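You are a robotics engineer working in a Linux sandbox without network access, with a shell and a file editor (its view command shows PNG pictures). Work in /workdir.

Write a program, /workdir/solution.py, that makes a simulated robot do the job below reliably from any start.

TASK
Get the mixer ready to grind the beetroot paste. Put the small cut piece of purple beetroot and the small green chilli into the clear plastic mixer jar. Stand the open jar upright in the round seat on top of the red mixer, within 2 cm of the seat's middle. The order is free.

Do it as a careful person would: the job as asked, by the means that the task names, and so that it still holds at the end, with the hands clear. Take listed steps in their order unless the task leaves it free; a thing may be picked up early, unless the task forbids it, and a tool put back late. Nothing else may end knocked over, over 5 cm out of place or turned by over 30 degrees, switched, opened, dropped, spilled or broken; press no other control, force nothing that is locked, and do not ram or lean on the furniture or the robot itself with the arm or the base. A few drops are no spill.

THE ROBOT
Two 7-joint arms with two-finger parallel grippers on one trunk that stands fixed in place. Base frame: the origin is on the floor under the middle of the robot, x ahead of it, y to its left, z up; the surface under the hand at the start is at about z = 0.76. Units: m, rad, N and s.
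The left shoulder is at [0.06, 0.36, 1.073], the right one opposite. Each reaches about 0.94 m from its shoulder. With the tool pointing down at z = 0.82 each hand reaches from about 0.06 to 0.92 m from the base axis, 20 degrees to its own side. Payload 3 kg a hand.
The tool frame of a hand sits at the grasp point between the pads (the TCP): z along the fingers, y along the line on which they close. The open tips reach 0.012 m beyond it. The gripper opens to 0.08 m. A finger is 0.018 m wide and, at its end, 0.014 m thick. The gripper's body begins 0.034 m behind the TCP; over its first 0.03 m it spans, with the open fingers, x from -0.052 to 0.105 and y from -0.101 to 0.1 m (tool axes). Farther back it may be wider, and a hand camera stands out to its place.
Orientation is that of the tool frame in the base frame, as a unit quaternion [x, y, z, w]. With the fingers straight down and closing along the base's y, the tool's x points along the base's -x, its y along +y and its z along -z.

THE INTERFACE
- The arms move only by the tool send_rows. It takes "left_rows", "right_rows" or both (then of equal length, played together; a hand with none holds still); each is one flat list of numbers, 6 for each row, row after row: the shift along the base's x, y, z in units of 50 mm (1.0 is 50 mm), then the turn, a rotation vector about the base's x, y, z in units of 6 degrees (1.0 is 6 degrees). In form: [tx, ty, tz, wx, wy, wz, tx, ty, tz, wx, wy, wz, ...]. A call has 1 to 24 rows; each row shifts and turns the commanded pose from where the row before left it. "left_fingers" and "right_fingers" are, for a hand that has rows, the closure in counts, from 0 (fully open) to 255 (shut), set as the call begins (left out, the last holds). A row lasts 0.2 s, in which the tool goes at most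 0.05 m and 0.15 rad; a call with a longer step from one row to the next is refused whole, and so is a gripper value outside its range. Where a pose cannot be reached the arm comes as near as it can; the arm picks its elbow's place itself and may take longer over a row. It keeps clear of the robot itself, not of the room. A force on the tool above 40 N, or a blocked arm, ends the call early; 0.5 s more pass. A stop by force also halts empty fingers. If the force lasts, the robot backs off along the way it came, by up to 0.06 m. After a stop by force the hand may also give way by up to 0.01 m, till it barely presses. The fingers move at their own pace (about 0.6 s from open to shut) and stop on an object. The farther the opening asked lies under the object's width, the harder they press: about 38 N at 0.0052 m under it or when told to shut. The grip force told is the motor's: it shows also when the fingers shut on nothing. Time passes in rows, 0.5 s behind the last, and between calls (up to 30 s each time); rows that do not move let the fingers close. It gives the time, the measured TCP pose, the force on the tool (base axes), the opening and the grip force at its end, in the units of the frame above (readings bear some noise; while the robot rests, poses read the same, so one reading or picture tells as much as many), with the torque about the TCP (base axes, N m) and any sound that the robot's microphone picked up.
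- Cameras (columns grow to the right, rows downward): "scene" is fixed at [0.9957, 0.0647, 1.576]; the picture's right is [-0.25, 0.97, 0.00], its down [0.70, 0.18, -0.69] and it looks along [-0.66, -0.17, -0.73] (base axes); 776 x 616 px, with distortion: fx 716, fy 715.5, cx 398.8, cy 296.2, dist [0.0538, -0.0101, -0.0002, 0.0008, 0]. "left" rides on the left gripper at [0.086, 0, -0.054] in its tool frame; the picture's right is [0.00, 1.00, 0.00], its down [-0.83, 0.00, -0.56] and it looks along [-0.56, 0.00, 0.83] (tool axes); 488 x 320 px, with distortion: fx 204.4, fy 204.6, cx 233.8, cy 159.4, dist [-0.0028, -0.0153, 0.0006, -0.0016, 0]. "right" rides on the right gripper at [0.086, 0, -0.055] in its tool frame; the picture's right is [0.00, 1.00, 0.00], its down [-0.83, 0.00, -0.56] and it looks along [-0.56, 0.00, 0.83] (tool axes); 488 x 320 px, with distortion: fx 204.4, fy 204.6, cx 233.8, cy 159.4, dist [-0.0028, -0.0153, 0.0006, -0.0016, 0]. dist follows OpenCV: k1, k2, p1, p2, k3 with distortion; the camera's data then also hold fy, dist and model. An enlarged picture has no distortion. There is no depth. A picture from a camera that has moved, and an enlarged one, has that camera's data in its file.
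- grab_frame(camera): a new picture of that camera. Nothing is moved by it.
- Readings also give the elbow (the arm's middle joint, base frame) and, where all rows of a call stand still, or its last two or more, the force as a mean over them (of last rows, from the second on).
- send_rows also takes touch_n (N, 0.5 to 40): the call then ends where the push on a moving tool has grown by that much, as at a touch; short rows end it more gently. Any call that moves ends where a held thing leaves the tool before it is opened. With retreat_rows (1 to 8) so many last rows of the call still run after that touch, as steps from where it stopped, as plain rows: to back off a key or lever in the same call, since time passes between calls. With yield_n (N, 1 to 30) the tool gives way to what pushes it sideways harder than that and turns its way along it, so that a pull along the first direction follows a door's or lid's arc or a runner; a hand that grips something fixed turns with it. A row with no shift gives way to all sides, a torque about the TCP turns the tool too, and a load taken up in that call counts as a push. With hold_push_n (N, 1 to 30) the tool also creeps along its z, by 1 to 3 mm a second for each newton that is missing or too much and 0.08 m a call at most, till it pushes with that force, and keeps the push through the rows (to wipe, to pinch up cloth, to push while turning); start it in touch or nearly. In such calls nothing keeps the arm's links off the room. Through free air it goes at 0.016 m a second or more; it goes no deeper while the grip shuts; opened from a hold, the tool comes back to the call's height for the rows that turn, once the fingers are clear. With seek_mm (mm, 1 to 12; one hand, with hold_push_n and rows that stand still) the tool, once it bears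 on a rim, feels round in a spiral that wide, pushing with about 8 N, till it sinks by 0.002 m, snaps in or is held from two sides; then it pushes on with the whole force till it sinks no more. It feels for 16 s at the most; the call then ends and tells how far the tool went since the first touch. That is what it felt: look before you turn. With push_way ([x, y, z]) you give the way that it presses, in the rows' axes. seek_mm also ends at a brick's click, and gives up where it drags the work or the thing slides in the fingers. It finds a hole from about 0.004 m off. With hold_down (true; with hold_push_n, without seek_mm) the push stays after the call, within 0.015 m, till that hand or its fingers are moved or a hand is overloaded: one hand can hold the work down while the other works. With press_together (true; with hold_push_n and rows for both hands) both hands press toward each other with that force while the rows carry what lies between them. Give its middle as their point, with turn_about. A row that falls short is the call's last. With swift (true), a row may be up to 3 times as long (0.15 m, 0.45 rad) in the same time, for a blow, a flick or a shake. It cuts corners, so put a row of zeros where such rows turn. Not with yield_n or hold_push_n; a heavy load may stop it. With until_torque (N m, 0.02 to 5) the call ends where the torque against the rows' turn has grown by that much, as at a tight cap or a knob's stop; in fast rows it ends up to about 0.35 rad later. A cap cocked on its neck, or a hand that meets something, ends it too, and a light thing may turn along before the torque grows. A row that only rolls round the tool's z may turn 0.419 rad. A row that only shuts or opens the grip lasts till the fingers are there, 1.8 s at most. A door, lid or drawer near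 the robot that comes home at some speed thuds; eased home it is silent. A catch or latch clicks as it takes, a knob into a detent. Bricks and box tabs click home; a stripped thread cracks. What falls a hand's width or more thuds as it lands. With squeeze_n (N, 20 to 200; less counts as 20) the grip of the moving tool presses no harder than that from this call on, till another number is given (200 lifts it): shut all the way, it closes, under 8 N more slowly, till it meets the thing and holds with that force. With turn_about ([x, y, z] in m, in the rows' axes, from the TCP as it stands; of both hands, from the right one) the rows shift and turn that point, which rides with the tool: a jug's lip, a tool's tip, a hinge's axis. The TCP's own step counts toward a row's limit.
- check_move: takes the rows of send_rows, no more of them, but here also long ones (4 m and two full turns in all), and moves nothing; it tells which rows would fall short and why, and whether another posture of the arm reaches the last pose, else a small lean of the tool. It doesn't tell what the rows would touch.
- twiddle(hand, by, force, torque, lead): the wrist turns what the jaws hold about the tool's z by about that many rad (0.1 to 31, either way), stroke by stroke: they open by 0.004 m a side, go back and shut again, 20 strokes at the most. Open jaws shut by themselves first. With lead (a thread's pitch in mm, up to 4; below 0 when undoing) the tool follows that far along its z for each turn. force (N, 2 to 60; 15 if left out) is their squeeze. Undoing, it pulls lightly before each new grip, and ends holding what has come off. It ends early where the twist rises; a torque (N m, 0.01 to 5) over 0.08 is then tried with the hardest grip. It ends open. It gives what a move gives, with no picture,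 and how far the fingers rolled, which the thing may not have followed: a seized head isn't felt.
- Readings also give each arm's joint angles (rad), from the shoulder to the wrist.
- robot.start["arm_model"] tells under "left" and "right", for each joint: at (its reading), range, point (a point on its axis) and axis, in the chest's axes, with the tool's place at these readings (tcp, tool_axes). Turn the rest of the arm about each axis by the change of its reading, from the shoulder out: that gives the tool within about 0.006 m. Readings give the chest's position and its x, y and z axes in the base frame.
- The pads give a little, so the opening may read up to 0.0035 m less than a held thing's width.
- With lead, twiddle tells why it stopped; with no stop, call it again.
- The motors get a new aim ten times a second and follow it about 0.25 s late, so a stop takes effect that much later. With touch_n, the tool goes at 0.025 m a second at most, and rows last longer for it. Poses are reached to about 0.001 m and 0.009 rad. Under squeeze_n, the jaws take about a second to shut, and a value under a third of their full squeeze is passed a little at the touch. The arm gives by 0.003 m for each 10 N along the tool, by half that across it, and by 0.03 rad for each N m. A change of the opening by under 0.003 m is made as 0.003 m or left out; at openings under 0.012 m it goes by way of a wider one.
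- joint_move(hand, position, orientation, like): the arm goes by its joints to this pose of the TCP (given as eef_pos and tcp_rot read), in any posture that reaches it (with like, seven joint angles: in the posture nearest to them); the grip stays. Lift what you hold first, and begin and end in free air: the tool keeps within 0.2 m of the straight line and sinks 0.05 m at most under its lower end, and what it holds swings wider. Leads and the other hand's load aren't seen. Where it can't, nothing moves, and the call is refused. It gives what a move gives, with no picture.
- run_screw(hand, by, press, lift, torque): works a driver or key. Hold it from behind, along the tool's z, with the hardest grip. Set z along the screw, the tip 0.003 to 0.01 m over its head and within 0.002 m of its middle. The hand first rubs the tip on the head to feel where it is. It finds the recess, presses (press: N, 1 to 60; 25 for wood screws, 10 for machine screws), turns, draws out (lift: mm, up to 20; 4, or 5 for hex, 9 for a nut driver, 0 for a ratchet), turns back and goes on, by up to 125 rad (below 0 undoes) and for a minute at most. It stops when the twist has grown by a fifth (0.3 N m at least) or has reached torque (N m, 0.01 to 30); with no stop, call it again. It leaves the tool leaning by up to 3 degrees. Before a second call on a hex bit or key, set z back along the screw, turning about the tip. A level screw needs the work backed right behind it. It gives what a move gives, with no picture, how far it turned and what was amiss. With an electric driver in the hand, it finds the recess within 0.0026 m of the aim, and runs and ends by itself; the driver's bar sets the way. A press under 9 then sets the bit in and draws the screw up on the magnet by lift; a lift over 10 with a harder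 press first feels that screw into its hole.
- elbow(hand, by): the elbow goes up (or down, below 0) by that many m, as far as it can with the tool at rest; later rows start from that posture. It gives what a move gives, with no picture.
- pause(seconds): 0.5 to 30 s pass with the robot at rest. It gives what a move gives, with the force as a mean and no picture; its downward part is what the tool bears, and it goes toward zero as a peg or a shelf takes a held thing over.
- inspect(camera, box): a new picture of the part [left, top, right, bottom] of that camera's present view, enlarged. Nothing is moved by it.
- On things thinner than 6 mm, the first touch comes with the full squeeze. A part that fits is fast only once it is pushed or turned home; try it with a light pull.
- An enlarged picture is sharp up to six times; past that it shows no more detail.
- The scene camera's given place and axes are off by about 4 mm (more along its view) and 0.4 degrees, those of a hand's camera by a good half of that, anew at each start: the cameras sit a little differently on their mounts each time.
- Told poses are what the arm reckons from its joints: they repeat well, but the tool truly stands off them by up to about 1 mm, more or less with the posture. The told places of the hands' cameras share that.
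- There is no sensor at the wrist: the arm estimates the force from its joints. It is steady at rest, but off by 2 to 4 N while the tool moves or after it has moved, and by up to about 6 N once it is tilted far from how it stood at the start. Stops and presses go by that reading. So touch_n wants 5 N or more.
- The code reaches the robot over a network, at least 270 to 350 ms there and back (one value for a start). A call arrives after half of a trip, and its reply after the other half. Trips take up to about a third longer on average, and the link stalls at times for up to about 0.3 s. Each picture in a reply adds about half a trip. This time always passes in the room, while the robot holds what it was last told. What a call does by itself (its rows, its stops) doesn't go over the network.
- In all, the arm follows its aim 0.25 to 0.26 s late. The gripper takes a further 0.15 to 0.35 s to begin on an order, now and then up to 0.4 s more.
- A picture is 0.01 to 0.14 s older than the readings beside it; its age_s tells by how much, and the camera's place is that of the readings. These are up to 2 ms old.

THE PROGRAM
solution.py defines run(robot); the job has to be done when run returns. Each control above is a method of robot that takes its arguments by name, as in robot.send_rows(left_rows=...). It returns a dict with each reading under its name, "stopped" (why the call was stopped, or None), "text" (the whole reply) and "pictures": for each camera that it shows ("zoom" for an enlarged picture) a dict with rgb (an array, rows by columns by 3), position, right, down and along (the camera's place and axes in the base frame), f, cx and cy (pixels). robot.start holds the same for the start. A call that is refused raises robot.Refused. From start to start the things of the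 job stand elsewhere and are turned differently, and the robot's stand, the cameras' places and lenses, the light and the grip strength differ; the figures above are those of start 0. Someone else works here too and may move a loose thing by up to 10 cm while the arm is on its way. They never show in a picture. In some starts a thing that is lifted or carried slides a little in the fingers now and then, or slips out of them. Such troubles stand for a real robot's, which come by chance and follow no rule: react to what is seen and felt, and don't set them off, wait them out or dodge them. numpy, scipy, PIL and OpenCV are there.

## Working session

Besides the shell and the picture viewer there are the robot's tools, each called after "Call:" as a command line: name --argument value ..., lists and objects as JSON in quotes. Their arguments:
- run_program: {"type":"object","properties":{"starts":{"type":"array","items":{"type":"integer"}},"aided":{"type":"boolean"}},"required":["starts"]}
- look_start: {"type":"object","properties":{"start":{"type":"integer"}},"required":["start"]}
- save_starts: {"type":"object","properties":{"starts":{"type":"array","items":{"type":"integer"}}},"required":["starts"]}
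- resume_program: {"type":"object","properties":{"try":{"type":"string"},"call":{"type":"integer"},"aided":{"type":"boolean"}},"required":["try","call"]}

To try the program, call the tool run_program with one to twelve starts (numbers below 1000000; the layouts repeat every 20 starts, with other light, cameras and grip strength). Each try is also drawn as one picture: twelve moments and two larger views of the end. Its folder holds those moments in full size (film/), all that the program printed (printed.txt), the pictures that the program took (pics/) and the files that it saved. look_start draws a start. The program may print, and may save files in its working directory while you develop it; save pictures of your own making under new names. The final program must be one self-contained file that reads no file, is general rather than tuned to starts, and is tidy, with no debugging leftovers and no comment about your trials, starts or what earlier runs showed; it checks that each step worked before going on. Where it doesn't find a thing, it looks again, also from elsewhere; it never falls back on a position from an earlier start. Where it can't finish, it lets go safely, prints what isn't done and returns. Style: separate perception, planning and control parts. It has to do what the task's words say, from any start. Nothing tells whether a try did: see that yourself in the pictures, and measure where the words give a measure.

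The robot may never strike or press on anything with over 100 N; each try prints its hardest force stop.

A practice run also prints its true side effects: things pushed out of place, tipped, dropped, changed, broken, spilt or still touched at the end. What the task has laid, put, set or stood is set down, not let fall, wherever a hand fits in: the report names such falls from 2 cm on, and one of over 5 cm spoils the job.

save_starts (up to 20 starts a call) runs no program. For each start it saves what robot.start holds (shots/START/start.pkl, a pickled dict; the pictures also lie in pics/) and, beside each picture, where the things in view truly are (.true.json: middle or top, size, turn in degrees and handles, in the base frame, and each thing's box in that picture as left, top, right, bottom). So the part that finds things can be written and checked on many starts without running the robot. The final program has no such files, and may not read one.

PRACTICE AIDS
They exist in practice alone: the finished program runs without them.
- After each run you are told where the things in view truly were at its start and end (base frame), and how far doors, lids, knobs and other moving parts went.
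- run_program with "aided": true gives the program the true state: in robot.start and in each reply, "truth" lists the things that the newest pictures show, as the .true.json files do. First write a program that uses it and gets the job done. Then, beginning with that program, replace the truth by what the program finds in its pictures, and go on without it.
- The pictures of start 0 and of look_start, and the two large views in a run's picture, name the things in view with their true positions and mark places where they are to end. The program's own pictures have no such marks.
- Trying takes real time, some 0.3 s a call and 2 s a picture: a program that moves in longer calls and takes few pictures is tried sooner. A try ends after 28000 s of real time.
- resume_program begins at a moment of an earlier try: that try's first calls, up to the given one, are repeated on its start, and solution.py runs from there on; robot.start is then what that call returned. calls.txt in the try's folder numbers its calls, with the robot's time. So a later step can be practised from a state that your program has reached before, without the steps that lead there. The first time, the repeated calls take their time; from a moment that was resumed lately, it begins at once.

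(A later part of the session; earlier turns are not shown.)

```bash
cd /workdir && cat dev/build.sh dev/tail.py && wc -l src/*.py solution.py && cat src/a_head.py src/b_perception.py
```

```text
#!/bin/bash
cd /workdir; cat src/[a-e]_*.py > solution.py; [ "$1" = final ] || cat dev/tail.py >> solution.py; python3 -m py_compile solution.py && wc -l solution.py


# ---- dev logging ----
import sys as _sys, traceback as _tb
_run = run
class _Spy:
    def __init__(s, r): s._r = r; s.start = r.start; s.Refused = r.Refused; s.n = 0
    def __getattr__(s, name):
        f = getattr(s._r, name)
        def g(**k):
            rep = f(**k); s.n += 1
            fr = [x.name for x in _tb.extract_stack()[:-1] if x.name not in ('g','_send','<lambda>','<module>','run','do','_attempt','<genexpr>')][-3:]
            if name == 'send_rows':
                h = 'left' if 'left_rows' in k else 'right'
                extra = [l for l in rep['text'].split('\n') if not l.startswith(('left','right','time','chest','stopped'))]
                print(f"  #{s.n} t{rep['time']:.0f} {h[0]} {rep[h+'_eef_pos']} o{rep[h+'_opening']} F{rep[h+'_contact_force']} {'/'.join(fr)} {str(rep['stopped'] or '')[:90]} {extra or ''}")
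            else:
                print(f"  #{s.n} {name} {k.get('camera','')} {'/'.join(fr)} {rep['text'][:200] if name=='check_move' else ''}")
            return rep
        return g
def run(robot):
    out = _sys.stdout; _sys.stdout = open('log.txt', 'w', buffering=1)
    try: _run(_Spy(robot))
    except Exception: _tb.print_exc(file=_sys.stdout); raise
    finally:
        _sys.stdout.close(); _sys.stdout = out
        print(''.join(l for l in open('log.txt') if not l.startswith(('  #','lineup','seat check','touch','the ','DBG')))[-600:])
    76 src/a_head.py
   391 src/b_perception.py
   102 src/c_planning.py
   155 src/d_control.py
   415 src/e_job.py
  1166 solution.py
  2305 total
"""Put the beetroot piece and the chilli into the mixer jar and stand the jar in the mixer's seat.

Perception turns pictures into places, planning chooses hands and poses, control moves one
hand, and the job ties them together, checking each step by sight and feel.
"""
from dataclasses import dataclass

import cv2
import numpy as np
from scipy.optimize import least_squares
from scipy.spatial.transform import Rotation

# ======================================================================================
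# Sizes of the things and of the robot (m)
# ======================================================================================

UP = np.array([0.0, 0.0, 1.0])
COUNTER_Z = 0.76
WORK_AREA = ((0.20, 0.95), (-0.55, 0.45))

JAR_RADIUS = 0.0375
RIM_RADIUS = 0.0365        # middle line of the pale bead round the jar's mouth
RIM_HEIGHT = 0.0835        # of that line, over the jar's foot
JAR_HEIGHT = 0.085
FLOOR_RADIUS = 0.035       # steel floor inside the jar
FLOOR_HEIGHT = 0.013

MIXER_HEIGHT = 0.17
MIXER_RADIUS = 0.066       # with its knob
COLLAR_INNER = 0.043       # flat red collar round the seat
COLLAR_OUTER = 0.0505
SEAT_DEPTH = 0.02

FULL_OPENING = 0.08
TIP_REACH = 0.012          # finger tips beyond the TCP
BODY_BACK = 0.034          # gripper body behind the TCP
BODY_HALF_LENGTH = 0.101
BODY_OUTLINE = (((-0.035, 0.035), BODY_HALF_LENGTH),   # (span along the tool's x, half width): housing,
                ((-0.052, 0.052), 0.05),               # wrist
                ((0.0, 0.105), 0.025))                 # and camera
CAMERA_OUT = 0.086         # hand camera from the tool's axis


@dataclass(frozen=True)
class Food:
    name: str
    colour: str
    length: float
    width: float
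    height: float
    area: tuple            # least and greatest outline seen from any side, m^2
    tip_gap: float         # finger tips over the surface while gripping


BEETROOT = Food("beetroot piece", "purple", 0.026, 0.017, 0.016, (1.3e-4, 9.5e-4), 0.004)
CHILLI = Food("green chilli", "green", 0.034, 0.009, 0.009, (0.5e-4, 4.2e-4), 0.0005)
FOODS = (BEETROOT, CHILLI)


def unit(vector):
    return vector / np.linalg.norm(vector, axis=-1, keepdims=True)


def flat_distance(a, b):
    return float(np.hypot(a[0] - b[0], a[1] - b[1]))


def at_height(point, z):
    return np.array([point[0], point[1], z])


def tilt_of(axis):
    """Angle of a unit vector from the vertical, in degrees."""
    return float(np.degrees(np.arccos(np.clip(axis[2], -1.0, 1.0))))


# ======================================================================================
# Perception
# ======================================================================================

class View:
    """A picture with its camera's geometry and the colour maps that the finders use."""

    def __init__(self, picture, shift=(0.0, 0.0, 0.0)):
        self.eye = np.asarray(picture["position"], float) + shift
        self.axes = np.array([picture["right"], picture["down"], picture["along"]], float)
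        self.focal = float(picture["f"])
        self.matrix = np.array([[self.focal, 0.0, picture["cx"]],
                                [0.0, picture.get("fy", self.focal), picture["cy"]],
                                [0.0, 0.0, 1.0]])
        self.distortion = np.asarray(picture.get("dist", np.zeros(5)), float)
        rgb = self._without_cast(np.asarray(picture["rgb"], np.float32))
        self.height, self.width = rgb.shape[:2]
        self.light = np.sqrt(rgb.mean(axis=2) / 255.0)
        red, green, blue = cv2.split(cv2.GaussianBlur(rgb, (0, 0), 0.7))
        red_over_green = (red - green) / (red + green + 16.0)
        green_over_blue = (green - blue) / (green + blue + 16.0)
        self.red = red_over_green - np.maximum(green_over_blue, 0.0)
        self.colours = {"purple": self.red, "green": np.minimum(-2.0 * red_over_green, green_over_blue)}

    @staticmethod
    def _without_cast(rgb):
        """Scale the channels so that the nearly grey parts of the picture become grey."""
        pixels = rgb[::3, ::3].reshape(-1, 3)
        high, low = pixels.max(axis=1), pixels.min(axis=1)
        greyish = pixels[(high > 30) & (high < 235) & (high - low < 0.25 * high)]
        if len(greyish) < 200:
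            return rgb
        cast = np.median(greyish / greyish.mean(axis=1, keepdims=True), axis=0)
        return rgb / cast

    def depth(self, points):
        return (np.asarray(points) - self.eye) @ self.axes[2]

    def project(self, points):
        """Pixels of points in the base frame; far outside the picture for those out of view."""
        local = (np.asarray(points) - self.eye) @ self.axes.T
        depth = np.maximum(local[..., 2], 1e-6)
        x, y = local[..., 0] / depth, local[..., 1] / depth
        k1, k2, p1, p2, k3 = self.distortion
        r2 = x * x + y * y
        gain = 1.0 + r2 * (k1 + r2 * (k2 + r2 * k3))
        bent = np.stack([x * gain + 2 * p1 * x * y + p2 * (r2 + 2 * x * x),
                         y * gain + p1 * (r2 + 2 * y * y) + 2 * p2 * x * y], axis=-1)
        pixels = bent * np.diag(self.matrix)[:2] + self.matrix[:2, 2]
        return np.where((r2 < 3.0)[..., None], pixels, -1000.0)

    def sees(self, points):
        pixels = self.project(points)
        return np.all((pixels >= 0) & (pixels <= (self.width - 1, self.height - 1)), axis=-1)

    def on_level(self, pixels, z):
        """Where the lines of sight through pixels meet the level plane at height z."""
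        pixels = np.asarray(pixels, float).reshape(-1, 1, 2)
        plain = cv2.undistortPoints(pixels, self.matrix, self.distortion)[:, 0]
        rays = np.column_stack([plain, np.ones(len(plain))]) @ self.axes
        return self.eye + rays * (z - self.eye[2]) / np.minimum(rays[:, 2:], -1e-6)

    def sample(self, image, points):
        """Values of a map of this picture at a two-dimensional array of points."""
        pixels = self.project(points).astype(np.float32)
        return cv2.remap(image, pixels[..., 0], pixels[..., 1], cv2.INTER_LINEAR,
                         borderMode=cv2.BORDER_REPLICATE)


class TopView:
    """A map of a picture, redrawn on a level plane as if seen from straight above."""

    STEP = 0.001
    BORDER = 60

    def __init__(self, view, image, z, area):
        pad = self.BORDER * self.STEP
        xs, ys = (np.arange(low - pad, high + pad, self.STEP) for low, high in area)
        points = np.stack(np.meshgrid(xs, ys, [z], indexing="ij"), axis=-1)[:, :, 0]
        self.image = view.sample(image, points) * view.sees(points)
        self.points = points[self.BORDER:-self.BORDER, self.BORDER:-self.BORDER]

    def at(self, radius, angle):
        """For every point, the value found at this radius and angle from it."""
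        rows, columns = self.points.shape[:2]
        row = self.BORDER + int(round(radius * np.cos(angle) / self.STEP))
        column = self.BORDER + int(round(radius * np.sin(angle) / self.STEP))
        return self.image[row:row + rows, column:column + columns]

    def peaks(self, score, least, count=3):
        """The best places of a score map, well apart, best first."""
        score = cv2.GaussianBlur(score.astype(np.float32), (0, 0), 0.8)
        found = []
        while len(found) < count and score.max() >= least:
            row, column = np.unravel_index(score.argmax(), score.shape)
            found.append(self.points[row, column].copy())
            cv2.circle(score, (int(column), int(row)), 40, 0.0, -1)
        return found


def area_round(point, reach):
    return tuple((middle - reach, middle + reach) for middle in point[:2])


@dataclass
class Circle:
    centre: np.ndarray
    axis: np.ndarray
    support: float         # share of the probed outline that lies on the fitted circle


def spokes(axis, count):
    """Unit vectors all round an axis."""
    first = unit(np.cross([0.0, 1.0, 0.0], axis))
    angles = np.linspace(0.0, 2 * np.pi, count, endpoint=False)[:, None]
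    return np.cos(angles) * first + np.sin(angles) * np.cross(axis, first)


def fit_circle(view, points, radii, centre, axis, free):
    """Fit circles of known radii about one centre to the lines of sight through points.

    free is 2 for the place at a known height, 3 for the height too, 5 for the tilt too.
    Returns the centre, the axis and by how much each line of sight misses.
    """
    rays = unit(points - view.eye)

    def pose(change):
        change = np.concatenate([change, np.zeros(5 - free)])
        return centre + change[:3], unit(axis + 20.0 * np.array([change[3], change[4], 0.0]))

    def misses(change):
        middle, normal = pose(change)
        hits = view.eye + rays * (((middle - view.eye) @ normal) / (rays @ normal))[:, None] - middle
        outward = unit(hits)
        across = unit(np.cross(np.cross(normal, outward), rays))
        return (np.linalg.norm(hits, axis=1) - radii) * np.abs(np.sum(outward * across, axis=1))

    change = least_squares(misses, np.zeros(free), loss="cauchy", f_scale=0.0004, x_scale=0.001).x
    return (*pose(change), np.abs(misses(change)))


def trace_circle(view, probe, centre, axis, free):
    """Refine a circle: probe its outline in narrowing windows and fit it to what is found."""
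    support = 0.0
    for window, freedom in ((0.006, min(free, 3)), (0.004, free), (0.002, free)):
        points, radii, probed = probe(view, centre, axis, window)
        if len(points) < 15:
            return Circle(centre, axis, 0.0)
        centre, axis, misses = fit_circle(view, points, radii, centre, axis, freedom)
        tolerance = max(0.0006, 0.6 * view.depth(centre) / view.focal)
        support = float(np.sum(misses < tolerance)) / probed
    return Circle(centre, axis, support)


def probe_edge(view, image, centre, radius, directions, window, least):
    """Points where a map rises most steeply outward, near a circle."""
    if len(directions) == 0:
        return np.zeros((0, 3))
    step, span = 0.0002, 5
    offsets = np.arange(-window - span * step, window + (span + 0.5) * step, step)
    lines = centre + directions[:, None] * (radius + offsets)[None, :, None]
    profiles = view.sample(image, lines)
    rise = profiles[:, 2 * span:] - profiles[:, :-2 * span]
    rise = cv2.GaussianBlur(rise, (9, 1), 2.0, sigmaY=0.1)
    best = rise.argmax(axis=1)
    points = lines[np.arange(len(lines)), best + span]
    good = (rise.max(axis=1) > least) & (best > 0) & (best < rise.shape[1] - 1) & view.sees(points)
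    return points[good]


# ---- the jar -------------------------------------------------------------------------

def spot_rims(view, z, area=WORK_AREA):
    """Places where a thin pale ring of the size of the jar's mouth lies at height z."""
    top = TopView(view, view.light, z, area)
    angles = np.linspace(0.0, 2 * np.pi, 40, endpoint=False)
    score = 0.0
    for angle in angles:
        beside = np.maximum(top.at(RIM_RADIUS - 0.0045, angle), top.at(RIM_RADIUS + 0.0045, angle))
        score = score + np.clip((top.at(RIM_RADIUS, angle) - beside) / 0.08, 0.0, 1.0)
    return top.peaks(score / len(angles), least=0.42)


def probe_rim(view, centre, axis, window):
    """Points on the middle line of the rim's bead, which is paler than both its sides."""
    step, span = 0.0002, 14
    outward = spokes(axis, 90)
    ring = centre + RIM_RADIUS * outward
    across = unit(np.cross(np.cross(axis, outward), ring - view.eye))
    offsets = np.arange(-window - span * step, window + (span + 0.5) * step, step)
    profiles = view.sample(view.light, ring[:, None] + across[:, None] * offsets[None, :, None]) ** 2
    points = []
    for start, direction, profile in zip(ring, across, profiles):
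        ridge = profile[span:-span] - np.maximum(profile[:-2 * span], profile[2 * span:])
        peak = int(ridge.argmax()) + span
        if ridge.max() < 0.03 or not view.sees(start):
            continue
        flanks = []
        for side in (-1, 1):
            slope = profile[peak + side * np.arange(span + 1)]
            flanks.append(side * np.sum(np.clip((slope - slope[-1]) / (slope[0] - slope[-1]), 0.0, 1.0)))
        points.append(start + direction * (offsets[peak] + step * sum(flanks) / 2))
    return np.array(points), RIM_RADIUS, len(ring)


def measure_rim(view, near, reach):
    """The jar's rim within reach of a guess, or None."""
    for guess in spot_rims(view, near[2], area_round(near, reach)):
        rim = trace_circle(view, probe_rim, guess, UP, free=3)
        if rim.support > 0.5 and abs(rim.centre[2] - near[2]) < 0.012:
            return rim
    return None


def probe_floor(view, centre, axis, window):
    """Points where the jar's pale floor ends against its dark foot."""
    outward = spokes(axis, 90)
    points = probe_edge(view, -view.light, centre, FLOOR_RADIUS, outward, window, least=0.04)
    return points, FLOOR_RADIUS, len(outward)


def measure_held_floor(view, expected, tool):
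    """The floor of a held jar, which may have slid or swung from where it is expected, or None."""
    best = trace_circle(view, probe_floor, expected, UP, free=3)
    if best.support < 0.55:
        shifts = [(swing, 0.0, slide) for slide in (0.0, 0.01, 0.02, 0.03)
                  for swing in (0.0, -0.008, 0.008, -0.016, 0.016)]
        fits = [trace_circle(view, probe_floor, expected + tool.apply(shift), UP, free=3) for shift in shifts]
        best = max(fits, key=lambda fit: fit.support)
    return best if best.support > 0.4 else None


# ---- the mixer -----------------------------------------------------------------------

def spot_seats(view, area=WORK_AREA):
    """Places where a red collar of the mixer's size surrounds a dark hollow."""
    top = TopView(view, np.clip((view.red - 0.2) / 0.2, 0.0, 1.0), COUNTER_Z + MIXER_HEIGHT, area)
    toward_eye = unit(view.eye[:2] - top.points[..., :2])
    angles = np.linspace(0.0, 2 * np.pi, 32, endpoint=False)
    collar = inner_edge = outer_edge = 0.0
    for angle in angles:
        nearness = (toward_eye @ (np.cos(angle), np.sin(angle))) * np.pi / len(angles)
        red = top.at((COLLAR_INNER + COLLAR_OUTER) / 2, angle)
        collar = collar + red / len(angles)
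        inner_edge = inner_edge + np.maximum(nearness, 0.0) * red * (1.0 - top.at(COLLAR_INNER - 0.004, angle))
        outer_edge = outer_edge - np.minimum(nearness, 0.0) * red * (1.0 - top.at(COLLAR_OUTER + 0.004, angle))
    return top.peaks(collar ** 2 * inner_edge * (1.0 + outer_edge) / 2, least=0.35)


def probe_collar(view, centre, axis, window, near_half=False):
    """Points on those edges of the collar behind which no red wall shows."""
    outward = spokes(axis, 120)
    sight = view.eye - centre
    nearness = outward @ sight
    inner = outward[nearness > 1.1 * COLLAR_INNER]
    outer = outward[nearness < 0.6 * COLLAR_OUTER]
    if near_half:
        outer = outer[outer @ sight > 0.0]
    inside = probe_edge(view, view.red, centre, COLLAR_INNER, inner, window, least=0.08)
    outside = probe_edge(view, -view.red, centre, COLLAR_OUTER, outer, window, least=0.08)
    radii = np.repeat([COLLAR_INNER, COLLAR_OUTER], [len(inside), len(outside)])
    return np.vstack([inside, outside]), radii, len(inner) + len(outer)


def measure_collar(view, near, reach):
    """The top of the mixer's collar within reach of a guess, or None."""
    for guess in spot_seats(view, area_round(near, reach)):
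        collar = trace_circle(view, probe_collar, guess, UP, free=3)
        if collar.support > 0.55 and abs(collar.centre[2] - guess[2]) < 0.012:
            return collar
    return None


def track_collar(view, collar):
    """The collar again, from the half that shows beside a jar held over it, or None."""
    def probe(*arguments):
        return probe_collar(*arguments, near_half=True)

    again = trace_circle(view, probe, collar.centre, UP, free=2)
    return again if again.support > 0.5 else None


# ---- the food ------------------------------------------------------------------------

@dataclass
class Patch:
    centre: np.ndarray
    heading: float         # of the long side, in degrees
    length: float
    width: float
    area: float
    contrast: float


def colour_patches(view, food, z, least=0.10):
    """Patches of the food's colour and size that stand out from what is round them."""
    colour = view.colours[food.colour]
    count, labels, boxes, middles = cv2.connectedComponentsWithStats((colour > least).astype(np.uint8))
    patches = []
    for label in range(1, count):
        left, top, width, height, size = boxes[label]
        if size < 10 or left == 0 or top == 0 or left + width == view.width or top + height == view.height:
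            continue
        middle = view.on_level(middles[label], z)[0]
        pixel = view.depth(middle) / view.focal
        if not food.area[0] < size * pixel ** 2 < 3 * food.area[1]:
            continue
        margin = int(0.008 / pixel) + 3
        corner = np.array([max(left - margin, 0), max(top - margin, 0)])
        part = np.s_[corner[1]:top + height + margin, corner[0]:left + width + margin]
        values, blob = colour[part], labels[part] == label
        strength = np.percentile(values[blob], 75)
        core = blob & (values > 0.5 * strength)
        distance = cv2.distanceTransform((~core).astype(np.uint8), cv2.DIST_L2, 3)
        round_it = values[(distance > margin / 2) & (distance <= margin)]
        area = core.sum() * pixel ** 2
        if not food.area[0] < area < food.area[1] or round_it.size == 0:
            continue
        points = view.on_level(np.argwhere(core)[:, ::-1] + corner, z)
        spread, directions = np.linalg.eigh(np.cov(points[:, :2].T))
        across, along = np.sqrt(12.0 * np.maximum(spread, 0.0))
        heading = np.degrees(np.arctan2(directions[1, 1], directions[0, 1]))
        contrast = strength - max(np.percentile(round_it, 75), 0.0)
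        patches.append(Patch(points.mean(axis=0), float(heading), along, across, area, float(contrast)))
    return patches


def in_area(point, area):
    return all(low <= value <= high for value, (low, high) in zip(point, area))


def likeness(patch, food):
    """How much a patch looks like the food, from 0 to about 1."""
    misfit = np.log(patch.area / (food.length * food.width))
    too_long = max(patch.length / food.length - 1.5, 0.0)
    return float(np.clip(patch.contrast / 0.2, 0.0, 1.0) * np.exp(-misfit ** 2 - 4.0 * too_long ** 2))


def spot_food(views, food, area=WORK_AREA):
    """Places where the food may lie, best first; what several views agree on ranks highest."""
    z = COUNTER_Z + food.height / 2 + 0.003
    seen = [[(patch.centre, likeness(patch, food)) for patch in colour_patches(view, food, z)
             if in_area(patch.centre, area)] for view in views]

    def agreement(place):
        return sum(max([weight for other, weight in sights if flat_distance(place, other) < 0.025], default=0.0)
                   for sights in seen)

    places = [place for sights in seen for place, weight in sights if weight > 0.15]
    return sorted(places, key=agreement, reverse=True)[:4]


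def measure_food(view, food, near, reach):
    """The patch most like the food within reach of a guess, or None."""
    patches = [patch for patch in colour_patches(view, food, near[2])
               if flat_distance(patch.centre, near) < reach and likeness(patch, food) > 0.25]
    return max(patches, key=lambda patch: likeness(patch, food), default=None)


def triangulate(sightings):
    """The point nearest to lines of sight, given as (eye, point), and by how much they miss it."""
    across = [np.eye(3) - np.outer(unit(point - eye), unit(point - eye)) for eye, point in sightings]
    eyes = [eye for eye, _ in sightings]
    point = np.linalg.solve(sum(across), sum(part @ eye for part, eye in zip(across, eyes)))
    return point, max(np.linalg.norm(part @ (point - eye)) for part, eye in zip(across, eyes))


def food_is_at(view, food, centre, heading):
    """Whether the food's colour shows all along the line where it is thought to lie."""
    along = np.array([np.cos(np.radians(heading)), np.sin(np.radians(heading)), 0.0])
    line = centre + np.linspace(-0.25, 0.25, 9)[:, None] * food.length * along
    band = line[:, None] + np.linspace(-0.002, 0.002, 3)[None, :, None] * np.cross(UP, along)
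    return bool(np.mean(view.sample(view.colours[food.colour], band).max(axis=1) > 0.07) > 0.85)


def foods_in_jar(view, rim):
    """The foods whose colour shows on the floor of the jar."""
    step = 0.001
    ticks = np.arange(-FLOOR_RADIUS, FLOOR_RADIUS + step, step)
    offsets = np.stack(np.meshgrid(ticks, ticks, [0.0], indexing="ij"), axis=-1)[:, :, 0]
    inside = np.linalg.norm(offsets, axis=-1) < FLOOR_RADIUS - 0.002
    points = rim.centre - (RIM_HEIGHT - FLOOR_HEIGHT - 0.003) * rim.axis + offsets
    found = set()
    for food in FOODS:
        mask = (view.sample(view.colours[food.colour], points) > 0.09) & inside
        solid = cv2.morphologyEx(mask.astype(np.uint8), cv2.MORPH_OPEN, np.ones((3, 3), np.uint8))
        if solid.sum() * step ** 2 > 0.1 * food.length * food.width:
            found.add(food)
    return found
```

```bash
cd /workdir && cat src/c_planning.py src/d_control.py
```

```text
# ======================================================================================
# Planning
# ======================================================================================

TRAVEL_Z = 1.04            # clears everything on the counter, also the jar on the mixer
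ARM_REACH = 0.79           # level distance from the shoulder, with the tool pointing down
SHOULDERS = {"left": (0.06, 0.36), "right": (0.06, -0.36)}
SIDES = {"left": 1.0, "right": -1.0}


def leaning(axis):
    """The least rotation that takes the vertical to an axis."""
    pivot = np.cross(UP, axis)
    return Rotation.from_rotvec(pivot / np.sinc(np.radians(tilt_of(axis)) / np.pi))


def tool_rotation(yaw, axis=UP):
    """The tool pointing down along an axis; at yaw 0 it closes along y, its camera toward the robot."""
    return leaning(axis) * Rotation.from_euler("z", yaw, degrees=True) * Rotation.from_quat([0, 1, 0, 0])


def parking_place(side):
    return np.array([0.42, 0.42 * SIDES[side], 1.14])


def survey_poses(side):
    """Places and yaws from which a hand's camera covers the counter."""
    sign = SIDES[side]
    return [(np.array([x, sign * y, 1.10]), sign * yaw)
            for x, y, yaw in ((0.36, 0.05, 0), (0.55, 0.05, 0), (0.62, 0.15, -90), (0.40, 0.25, 0), (0.5, 0.0, -120))]


def strain(side, places):
    """Share of an arm's reach that the farthest of some places takes."""
    return max(flat_distance(place, SHOULDERS[side]) for place in places) / ARM_REACH


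def side_for(places):
    """The hand that reaches some places most easily."""
    return min(SIDES, key=lambda side: strain(side, places))


@dataclass
class Obstacle:
    centre: np.ndarray
    radius: float
    top: float


def body_clearance(position, yaw, obstacles):
    """Least gap between the gripper's body, with its camera, and upright round obstacles."""
    gap = np.inf
    for obstacle in obstacles:
        if obstacle.top > position[2] + BODY_BACK - 0.005:
            x, y, _ = tool_rotation(yaw).inv().apply(obstacle.centre - position)
            for (low, high), half_width in BODY_OUTLINE:
                outside = np.hypot(max(low - x, x - high, 0.0), max(abs(y) - half_width, 0.0))
                gap = min(gap, outside - obstacle.radius)
    return gap


def clear_yaws(position, obstacles):
    """Yaws for working at a round thing, those with room that need little turning first."""
    def cost(yaw):
        return abs(yaw) / 90.0 + 50.0 * max(0.04 - body_clearance(position, yaw, obstacles), 0.0)

    return sorted(np.arange(-90.0, 91.0, 15.0), key=cost)


def food_yaws(side, food, position, heading, obstacles, blocked):
    """Yaws for gripping a food across its long side, best first.

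    The camera is kept toward the open middle of the counter, and yaws near those at which the
    hand has met something come last.
    """
    skews = (0, -12, 12, -24, 24) if food is CHILLI else (0, -12, 12, -24, 24, 90)
    options = []
    for skew in skews:
        for half_turns in range(-2, 3):
            yaw = heading + skew + 180.0 * half_turns
            gap = body_clearance(position, yaw, obstacles)
            if abs(yaw) < 170.0 and gap > 0.004:
                cost = min(abs(skew), 48) / 12.0 + abs(yaw - 45.0 * SIDES[side]) / 45.0
                cost += 100.0 * max(0.02 - gap, 0.0) + sum(5.0 for other in blocked if abs(yaw - other) < 18.0)
                options.append((cost, yaw))
    return [yaw for _, yaw in sorted(options)]


def carry_height(start, end, obstacles):
    """Lowest height at which the fingers and a small load pass over what lies near the way."""
    way = np.linspace(start, end, 20)
    tops = [obstacle.top for obstacle in obstacles
            if min(flat_distance(point, obstacle.centre) for point in way) < obstacle.radius + BODY_HALF_LENGTH]
    return max(tops + [COUNTER_Z + JAR_HEIGHT]) + 0.06


def release_depth(opening):
    """How far under the jar's mouth the TCP may go for the flaring fingers to open this wide."""
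    spare = 0.004
    return float(np.clip((0.0445 - opening - spare) / 1.2, 0.004, 0.026))


# ======================================================================================
# Control
# ======================================================================================

FREE_STEP = 0.045          # longest row in free air, m
CARRY_STEP = 0.03          # with something in the hand
GUARDED_STEP = 0.005       # where something might be in the way
TOUCH_STEP = 0.0015        # where a touch is expected
TURN_STEP = 7.5            # degrees
MAX_ROWS = 24


class Trouble(Exception):
    """A step did not work out. The job may look again and repeat it."""


class Hand:
    """One arm with its gripper and camera."""

    def __init__(self, robot, side):
        self.robot = robot
        self.side = side
        self.readings = robot.start
        self.camera_offset = None      # true place of the camera less its told place, in tool axes
        self.held_opening = None       # opening at which the present load was gripped
        self.taken_from = None         # place and yaw at which it was gripped

    @property
    def position(self):
        return np.array(self.readings[f"{self.side}_eef_pos"], float)

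    @property
    def rotation(self):
        return Rotation.from_quat(self.readings[f"{self.side}_tcp_rot"])

    @property
    def axis(self):
        return -self.rotation.as_matrix()[:, 2]

    @property
    def yaw(self):
        backward = (leaning(self.axis).inv() * self.rotation).as_matrix()[:, 0]
        return float(np.degrees(np.arctan2(-backward[1], -backward[0])))

    @property
    def opening(self):
        return float(self.readings[f"{self.side}_opening"])

    def look(self):
        picture = self.robot.grab_frame(camera=self.side)["pictures"][self.side]
        offset = np.zeros(3) if self.camera_offset is None else self.camera_offset
        return View(picture, self.rotation.apply(offset))

    def _rows(self, position, yaw, axis, shares):
        """Rows that pass the given shares of the straight way to a pose."""
        shift, turn, lean = position - self.position, yaw - self.yaw, axis - self.axis
        rotations = [tool_rotation(self.yaw + share * turn, unit(self.axis + share * lean)) for share in shares]
        return np.array([[*(shift * (shares[row + 1] - shares[row]) / 0.05),
                          *((rotations[row + 1] * rotations[row].inv()).as_rotvec(degrees=True) / 6.0)]
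                         for row in range(len(shares) - 1)])

    def _send(self, rows, **options):
        """Play rows; False if they were cut short."""
        for part in np.array_split(rows, -(-len(rows) // MAX_ROWS)):
            self.readings = self.robot.send_rows(**{f"{self.side}_rows": part.ravel().tolist()}, **options)
            if self.readings["stopped"]:
                return False
        return True

    def _row_count(self, position, yaw, axis, step):
        turn = abs(yaw - self.yaw) + np.degrees(np.linalg.norm(axis - self.axis))
        return max(np.linalg.norm(position - self.position) / step, turn / TURN_STEP, 0.1)

    def can_reach(self, position, yaw):
        above = self._rows(at_height(position, self.position[2]), yaw, UP, np.linspace(0.0, 1.0, 5))
        down = [0.0, 0.0, (position[2] - self.position[2]) / 0.05, 0.0, 0.0, 0.0]
        reply = self.robot.check_move(**{f"{self.side}_rows": above.ravel().tolist() + down})
        return "every row is in reach" in reply["text"]

    def move(self, position, yaw=None, axis=UP, step=None):
        """Go to a pose through free air, starting and ending softly."""
        yaw = self.yaw if yaw is None else yaw
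        step = step or (FREE_STEP if self.held_opening is None else CARRY_STEP)
        count = int(np.ceil(1.5 * self._row_count(position, yaw, axis, step)))
        time = np.linspace(0.0, 1.0, count + 1)
        arrived = self._send(self._rows(position, yaw, axis, time * time * (3.0 - 2.0 * time)))
        self.check_load()
        if not arrived:
            raise Trouble(f"the {self.side} hand was stopped: {self.readings['stopped']}")
        if np.linalg.norm(position - self.position) > 0.015:
            raise Trouble(f"the {self.side} hand cannot reach {np.round(position, 2)}")

    def travel(self, position, yaw=None, height=TRAVEL_Z):
        """Go up to a safe height, across, and down to a place in free air."""
        if flat_distance(position, self.position) > 0.05:
            if self.position[2] < height - 0.005:
                self.move(at_height(self.position, height))
            if position[2] < height - 0.005:
                self.move(at_height(position, height), yaw)
        elif self.position[2] < position[2] - 0.02:
            self.move(at_height(self.position, position[2]))
        self.move(position, yaw)

    def lower(self, position, step=GUARDED_STEP, force=6.0):
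        """Go slowly to a place, stopping at a touch; True if nothing was touched."""
        count = int(np.ceil(self._row_count(position, self.yaw, self.axis, step)))
        rows = self._rows(position, self.yaw, self.axis, np.linspace(0.0, 1.0, count + 1))
        arrived = self._send(rows, touch_n=force)
        self.check_load()
        return arrived

    def set_opening(self, opening):
        """Open or narrow the fingers; False if something is in their way."""
        self.held_opening = None
        if abs(opening - self.opening) > 0.001:
            counts = int(np.clip(round(255 * (1.0 - opening / FULL_OPENING)), 0, 255))
            self._send(np.zeros((2, 6)), **{f"{self.side}_fingers": counts})
        return abs(opening - self.opening) < 0.002

    def grip(self, force, least, most):
        """Shut the fingers; True if they stop at an opening between least and most."""
        self._send(np.zeros((1, 6)), squeeze_n=force, **{f"{self.side}_fingers": 255})
        self._send(np.zeros((1, 6)))
        if not least < self.opening < most:
            return False
        self.held_opening, self.taken_from = self.opening, (self.position, self.yaw)
        return True

    def check_load(self):
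        if self.held_opening is not None and self.opening < 0.4 * self.held_opening:
            self.held_opening = None
            raise Slipped(self.position)

    def put_back(self):
        """Set the load down where it was taken from."""
        position, yaw = self.taken_from
        self.travel(position + 0.04 * UP, yaw)
        self.lower(position - 0.003 * UP, step=0.003)
        self.set_opening(min(self.opening + 0.015, FULL_OPENING))

    def rise(self):
        if self.position[2] < TRAVEL_Z - 0.005:
            self.move(at_height(self.position, TRAVEL_Z))

    def park(self):
        if np.linalg.norm(parking_place(self.side) - self.position) > 0.02:
            self.travel(parking_place(self.side), 0.0)


class Slipped(Trouble):
    def __init__(self, position):
        super().__init__("the load slipped out of the fingers")
        self.position = position
```

```bash
cd /workdir && cat src/e_job.py
```

```text
# ======================================================================================
# The job
# ======================================================================================

JAR = "mixer jar"
MIXER = "mixer"
RIM_ON_COUNTER = COUNTER_Z + RIM_HEIGHT
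LOOK_OVER_RIM = 0.085
TRIES = 4


class Finder:
    """Keeps where things were last seen in this run, and finds them again with the cameras."""

    def __init__(self, robot):
        self.robot = robot
        self.places = {}
        views = [View(robot.start["pictures"][camera]) for camera in ("scene", "left", "right")]
        for thing in (JAR, MIXER, *FOODS):
            places = self._spot(thing, views)
            if places:
                self.places[thing] = places[0]

    def _spot(self, thing, views):
        if thing in FOODS:
            return spot_food(views, thing)
        if thing == MIXER:
            return [place for view in views for place in spot_seats(view)]
        places = [place for view in views for place in spot_rims(view, RIM_ON_COUNTER)]
        if MIXER in self.places:
            top = self.places[MIXER]
            level = top[2] - SEAT_DEPTH + RIM_HEIGHT
            places += [place for view in views for place in spot_rims(view, level, area_round(top, 0.03))]
        return places

    def _guesses(self, hand, thing):
        """Places to look at closely, each with how far from it the thing may be."""
        if thing in self.places:
            yield self.places[thing], 0.12
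        for pose in [None, *survey_poses(hand.side), (parking_place(hand.side), 0.0)]:
            if pose is not None:
                hand.travel(*pose)
            scene = View(self.robot.grab_frame(camera="scene")["pictures"]["scene"])
            for place in self._spot(thing, [scene, hand.look()]):
                yield place, 0.04

    def _search(self, hand, thing, examine):
        """Examine one guess after another till the thing is there."""
        rejected = []
        for place, reach in self._guesses(hand, thing):
            if strain(hand.side, [place]) > 1.0 or any(flat_distance(place, other) < 0.02 for other in rejected):
                continue
            found = examine(place, reach)
            if found is not None:
                self.places[thing] = found.centre
                return found
            if reach < 0.1:
                rejected.append(place)
        raise Trouble(f"the {getattr(thing, 'name', thing)} was not found")

    def obstacles(self, without=None):
        known = []
        if MIXER in self.places:
            known.append(Obstacle(self.places[MIXER], MIXER_RADIUS, self.places[MIXER][2]))
        if JAR in self.places and without != JAR:
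            known.append(Obstacle(self.places[JAR], JAR_RADIUS, self.places[JAR][2] + 0.002))
        return known

    def jar(self, hand):
        """Bring a hand over the jar and return its rim."""
        def examine(place, reach):
            if flat_distance(place, hand.position) > 0.03:
                hand.travel(at_height(place, max(TRAVEL_Z, place[2] + LOOK_OVER_RIM)), 0.0)
                near = spot_rims(hand.look(), place[2], area_round(place, reach))
                if not near:
                    return None
                place = near[0]
            for _ in range(3):
                hand.travel(place + LOOK_OVER_RIM * UP, 0.0)
                rim = measure_rim(hand.look(), place, reach)
                if rim is None or flat_distance(rim.centre, place) < 0.01:
                    break
                place = rim.centre
            if rim is not None and hand.camera_offset is None:
                rim = self._calibrate(hand, rim)
            return rim

        return self._search(hand, JAR, examine)

    @staticmethod
    def _calibrate(hand, rim):
        """Learn where the hand's camera sits by seeing the jar's rim from two sides."""
        for _ in range(3):
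            over, first = hand.position, hand.rotation.as_matrix()
            hand.move(over, -90.0 * SIDES[hand.side])
            second, turned = hand.rotation.as_matrix(), measure_rim(hand.look(), rim.centre, 0.03)
            hand.move(over, 0.0)
            again = measure_rim(hand.look(), rim.centre, 0.12)
            if again is None:
                return None
            if turned is not None and flat_distance(again.centre, rim.centre) < 0.001:
                offset = np.linalg.solve((second - first)[:2, :2], (rim.centre - turned.centre)[:2])
                too_high = (rim.centre[2] + turned.centre[2]) / 2 - RIM_ON_COUNTER
                if np.linalg.norm(offset) < 0.012:
                    hand.camera_offset = np.array([*offset, too_high if abs(too_high) < 0.009 else 0.0])
                    again.centre += hand.rotation.apply(hand.camera_offset)
                    return again
            hand.move(again.centre + LOOK_OVER_RIM * UP)
            rim = measure_rim(hand.look(), again.centre, 0.03) or again
        return rim

    def collar(self, hand):
        """Bring a hand over the mixer and return the top of its collar."""
        def examine(place, reach):
            for _ in range(3):
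                hand.travel(at_height(place, TRAVEL_Z), 0.0)
                collar = measure_collar(hand.look(), place, reach)
                if collar is None or flat_distance(collar.centre, place) < 0.02:
                    break
                place = collar.centre
            return collar

        return self._search(hand, MIXER, examine)

    def food(self, hand, food):
        """Look at a food from nearly straight above and from the side; return its outline."""
        def examine(place, reach):
            for _ in range(3):
                hand.travel(at_height(place + (0.035, 0.0, 0.0), 1.0), 0.0)
                above = hand.look()
                patch = measure_food(above, food, place, reach)
                if patch is None:
                    return None
                if flat_distance(patch.centre, place) < 0.025:
                    break
                place, reach = patch.centre, 0.03
            hand.move(at_height(patch.centre - (0.02, 0.0, 0.0), 0.99), 45.0 * SIDES[hand.side])
            aside = hand.look()
            second = measure_food(aside, food, patch.centre, 0.03)
            if second is None:
                return None
            centre, miss = triangulate([(above.eye, patch.centre), (aside.eye, second.centre)])
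            if miss > 0.003 or not COUNTER_Z - 0.01 < centre[2] < COUNTER_Z + 0.06:
                return None
            patch.centre = above.on_level(above.project(centre), max(centre[2], COUNTER_Z + food.height / 2))[0]
            return patch

        return self._search(hand, food, examine)


class Job:
    def __init__(self, robot):
        self.robot = robot
        self.hands = {side: Hand(robot, side) for side in SIDES}
        self.finder = Finder(robot)
        self.in_jar = set()
        self.seated = False

    def unfinished(self):
        steps = [f"the {food.name} is not in the jar" for food in FOODS if food not in self.in_jar]
        return steps + ([] if self.seated else ["the jar does not stand in the mixer's seat"])

    def do(self):
        """Fill the jar and mount it; a second round makes up for what the first has left."""
        for _ in range(2):
            for food in FOODS:
                self._attempt(lambda: food in self.in_jar, lambda: self.load(food), food)
            self._attempt(lambda: self.seated, self.mount, JAR)

    def _attempt(self, done, step, thing):
        for _ in range(TRIES):
            if done():
                return
            try:
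                step()
            except (Trouble, self.robot.Refused) as trouble:
                print(f"{getattr(thing, 'name', thing)}: {trouble}")
                if isinstance(trouble, Slipped):
                    level = RIM_ON_COUNTER if thing == JAR else COUNTER_Z + thing.height / 2
                    self.finder.places[thing] = at_height(trouble.position, level)
                self.free_hands()

    def free_hands(self, park=False):
        """Set down whatever is held and lift the hands clear."""
        for hand in self.hands.values():
            try:
                if hand.held_opening is not None:
                    hand.put_back()
                hand.rise()
                if park:
                    hand.park()
            except (Trouble, self.robot.Refused) as trouble:
                print(f"while clearing the {hand.side} hand: {trouble}")

    def _hand_for(self, things, default):
        """The hand that best reaches some things, with the other one out of its way."""
        places = [self.finder.places[thing] for thing in things if thing in self.finder.places]
        side = side_for(places) if len(places) == len(things) else default
        for other in self.hands.values():
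            if other.side != side:
                other.park()
        return self.hands[side]

    def _look_into_jar(self, hand, expected):
        """Find the jar and note what lies in it, from more sides if an expected food is hidden."""
        rim = self.finder.jar(hand)
        seen = foods_in_jar(hand.look(), rim)
        for yaw in (-60.0, -120.0):
            if not expected <= seen:
                hand.move(rim.centre + 1.3 * LOOK_OVER_RIM * UP, yaw * SIDES[hand.side])
                seen |= foods_in_jar(hand.look(), rim)
        self.in_jar = seen
        return rim

    # ---- food into the jar -----------------------------------------------------------

    def load(self, food):
        hand = self._hand_for([food, JAR], default="left")
        self._look_into_jar(hand, self.in_jar)
        if food in self.in_jar:
            return
        self._pick_food(hand, food)
        self._put_into_jar(hand)
        self._look_into_jar(hand, self.in_jar | {food})
        if food not in self.in_jar:
            raise Trouble("it does not show in the jar")
        print(f"the {food.name} is in the jar")

    def _pick_food(self, hand, food):
        blocked = []
        for _ in range(5):
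            patch = self.finder.food(hand, food)
            grasp = at_height(patch.centre, patch.centre[2] - food.height / 2 + TIP_REACH)
            yaws = food_yaws(hand.side, food, grasp, patch.heading, self.finder.obstacles(), blocked)
            yaw = next((yaw for yaw in yaws if hand.can_reach(grasp, yaw)), None)
            if yaw is None:
                raise Trouble("there is no room to grip it")
            outcome = self._close_on_food(hand, food, patch, yaw)
            if outcome == "gripped":
                return
            print(f"{food.name}: {outcome}; looking again")
            if outcome != "it has moved":
                blocked.append(yaw)
        raise Trouble("it could not be gripped")

    @staticmethod
    def _close_on_food(hand, food, patch, yaw):
        """Go down round a food, checking on the way that it is still there, and grip it."""
        centre = patch.centre
        skew = np.radians(yaw - patch.heading)
        span = food.width * abs(np.cos(skew)) + min(food.length * abs(np.sin(skew)), food.length)
        hand.set_opening(span + 0.013)
        hand.move(at_height(centre, 0.95), yaw)
        for gap in (0.06, 0.006):
            if not hand.lower(centre + (food.height / 2 + TIP_REACH + gap) * UP):
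                return "something is in the way"
            if not food_is_at(hand.look(), food, centre, patch.heading):
                return "it has moved"
        lowest = at_height(centre, COUNTER_Z + TIP_REACH - 0.004)
        hand.lower(lowest, step=TOUCH_STEP, force=5.0)
        if hand.position[2] - TIP_REACH > COUNTER_Z + 0.0055:
            hand.move(hand.position + 0.002 * UP)
            hand.set_opening(span + 0.005)
            hand.lower(lowest, step=TOUCH_STEP, force=5.0)
        surface = hand.position[2] - TIP_REACH
        if surface > centre[2] + 0.004:
            return "the fingers do not get down beside it"
        gap = min(food.tip_gap, max(centre[2] - surface - 0.003, 0.0))
        if gap > 0.001:
            hand.move(at_height(centre, hand.position[2] + gap))
        if not hand.grip(20.0, 0.4 * food.width, food.length + 0.004):
            hand.set_opening(span + 0.005)
            return "the grip missed"
        return "gripped"

    def _put_into_jar(self, hand):
        """Carry the held food to the jar and let it go as deep inside as the fingers fit."""
        place = self.finder.places[JAR]
        yaw = clear_yaws(place - 0.02 * UP, self.finder.obstacles(without=JAR))[0]
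        height = carry_height(hand.position, place, self.finder.obstacles())
        hand.travel(at_height(place, height), yaw, height)
        rim = self._hover_over_jar(hand, yaw, gap=0.032)
        opening = hand.opening + 0.005
        mouth = rim.centre + (JAR_HEIGHT - RIM_HEIGHT) * rim.axis
        if not hand.lower(mouth - release_depth(opening) * rim.axis, step=0.004, force=5.0):
            hand.move(hand.position + 0.004 * UP)
            if hand.position[2] > mouth[2] - 0.002:
                raise Trouble("the fingers do not get into the jar")
        if not hand.set_opening(opening):
            hand.set_opening(opening - 0.008)
            hand.move(hand.position + 0.006 * UP)
            hand.set_opening(opening)
        hand.move(at_height(hand.position, mouth[2] + 0.002), step=0.01)
        hand.set_opening(opening + 0.01)
        hand.move(rim.centre + LOOK_OVER_RIM * UP)

    def _hover_over_jar(self, hand, yaw, gap):
        """Centre the hand just over the jar's mouth, following the jar if it is moved."""
        place = self.finder.places[JAR]
        for _ in range(6):
            rim = measure_rim(hand.look(), place, 0.12)
            if rim is None:
                hand.move(at_height(hand.position, place[2] + 0.16))
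                rim = measure_rim(hand.look(), place, 0.12) or self.finder.jar(hand)
            place = self.finder.places[JAR] = rim.centre
            error = place + gap * UP - hand.position
            if np.hypot(error[0], error[1]) < 0.001 and abs(error[2]) < 0.003:
                return rim
            if np.hypot(error[0], error[1]) > 0.015:
                yaw = clear_yaws(place - 0.02 * UP, self.finder.obstacles(without=JAR))[0]
                hand.travel(place + LOOK_OVER_RIM * UP, yaw, height=place[2] + LOOK_OVER_RIM)
            hand.move(place + gap * UP, yaw, step=0.02)
        if np.linalg.norm(error) > 0.003:
            raise Trouble("the hand does not come to rest over the jar")
        return rim

    # ---- jar onto the mixer ----------------------------------------------------------

    def mount(self):
        hand = self._hand_for([JAR, MIXER], default="right")
        hand.set_opening(FULL_OPENING)
        rim = self._look_into_jar(hand, self.in_jar)
        if self._stands_in_seat(rim):
            self.seated = True
            return
        collar = self.finder.collar(hand)
        floor = self._pick_jar(hand)
        self._set_into_seat(hand, collar, floor)
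        self.seated = self._stands_in_seat(self._look_into_jar(hand, self.in_jar))
        if not self.seated:
            raise Trouble("it does not stand right in the seat")
        print("the jar stands in the mixer's seat")

    def _stands_in_seat(self, rim):
        if MIXER not in self.finder.places:
            return False
        seat = self.finder.places[MIXER] - SEAT_DEPTH * UP
        foot = rim.centre - RIM_HEIGHT * rim.axis
        print("seat check", np.round(foot - seat, 4))
        return flat_distance(foot, seat) < 0.012 and abs(foot[2] - seat[2]) < 0.005 and tilt_of(rim.axis) < 5.0

    def _pick_jar(self, hand):
        """Grip the jar across its mouth; returns where its floor is in the tool's frame."""
        for _ in range(3):
            rim = self.finder.jar(hand)
            yaw = clear_yaws(rim.centre - 0.02 * UP, self.finder.obstacles(without=JAR))[0]
            rim = self._hover_over_jar(hand, yaw, gap=TIP_REACH + 0.009)
            if hand.lower(rim.centre - 0.023 * UP, step=0.004, force=5.0):
                if hand.grip(40.0, 2 * JAR_RADIUS - 0.005, 2 * JAR_RADIUS + 0.003):
                    floor = rim.centre - (RIM_HEIGHT - FLOOR_HEIGHT) * rim.axis
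                    return hand.rotation.inv().apply(floor - hand.position) * (1.0, 0.0, 1.0)
                hand.set_opening(FULL_OPENING)
            print("mixer jar: the grip missed; looking again")
            hand.move(at_height(hand.position, rim.centre[2] + LOOK_OVER_RIM), step=0.02)
        raise Trouble("it could not be gripped")

    def _set_into_seat(self, hand, collar, floor):
        """Carry the held jar over the seat, line it up by sight and lower it till it stands."""
        height = collar.centre[2] + floor[2] + FLOOR_HEIGHT + 0.035
        hand.travel(at_height(collar.centre, height), hand.yaw, height)
        for _ in range(3):
            foot, collar, floor = self._line_up_over_seat(hand, collar, floor)
            seat_z = collar.centre[2] - SEAT_DEPTH
            reach = hand.position[2] - foot[2]
            hand.lower(hand.position + at_height(collar.centre, seat_z - 0.008) - foot, step=0.002, force=6.0)
            print("touch", round(hand.position[2] - reach - seat_z, 4))
            if hand.position[2] - reach < seat_z + 0.007:
                break
            print("mixer jar: it does not sink into the seat; lining it up again")
            hand.move(at_height(hand.position, height), axis=hand.axis, step=0.01)
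        else:
            raise Trouble("it does not go into the seat")
        hand.set_opening(FULL_OPENING)
        self.finder.places[JAR] = at_height(collar.centre, seat_z + RIM_HEIGHT)
        hand.move(hand.position + 0.05 * hand.axis, axis=hand.axis, step=0.01)

    def _line_up_over_seat(self, hand, collar, floor):
        """Hold the jar upright with its foot just over the seat's middle."""
        for _ in range(6):
            view = hand.look()
            seen = measure_held_floor(view, hand.position + hand.rotation.apply(floor), hand.rotation)
            if seen is not None:
                floor = hand.rotation.inv().apply(seen.centre - hand.position)
            tracked = track_collar(view, collar)
            print("lineup", seen and (np.round(floor, 4), round(seen.support, 2)), tracked and (np.round(tracked.centre - collar.centre, 4), round(tracked.support, 2)))
            if tracked is None:
                hand.travel(at_height(collar.centre + (0.0, 0.12, 0.0), hand.position[2] + 0.02))
                tracked = measure_collar(hand.look(), collar.centre, 0.12)
                if tracked is None:
                    raise Trouble("the mixer's seat is out of sight")
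            collar = tracked
            self.finder.places[MIXER] = collar.centre
            downward = unit(floor) if tilt_of(unit(floor)) > 5.0 else UP
            foot_in_tool = floor + FLOOR_HEIGHT * downward
            foot = hand.position + hand.rotation.apply(foot_in_tool)
            error = collar.centre + 0.022 * UP - foot
            if np.hypot(error[0], error[1]) < 0.0012 and abs(error[2]) < 0.016:
                if tilt_of(-hand.rotation.apply(downward)) < 2.0:
                    break
            axis = leaning(-tool_rotation(hand.yaw).apply(downward)).inv().apply(UP)
            target = collar.centre + 0.022 * UP - tool_rotation(hand.yaw, axis).apply(foot_in_tool)
            hand.move(target, axis=axis, step=0.02)
        return hand.position + hand.rotation.apply(foot_in_tool), collar, floor


def run(robot):
    job = Job(robot)
    try:
        job.do()
    finally:
        job.free_hands(park=True)
    for step in job.unfinished():
        print(f"Not done: {step}")
    if not job.unfinished():
        print("Done: the jar stands in the mixer's seat with the beetroot and the chilli in it")
```

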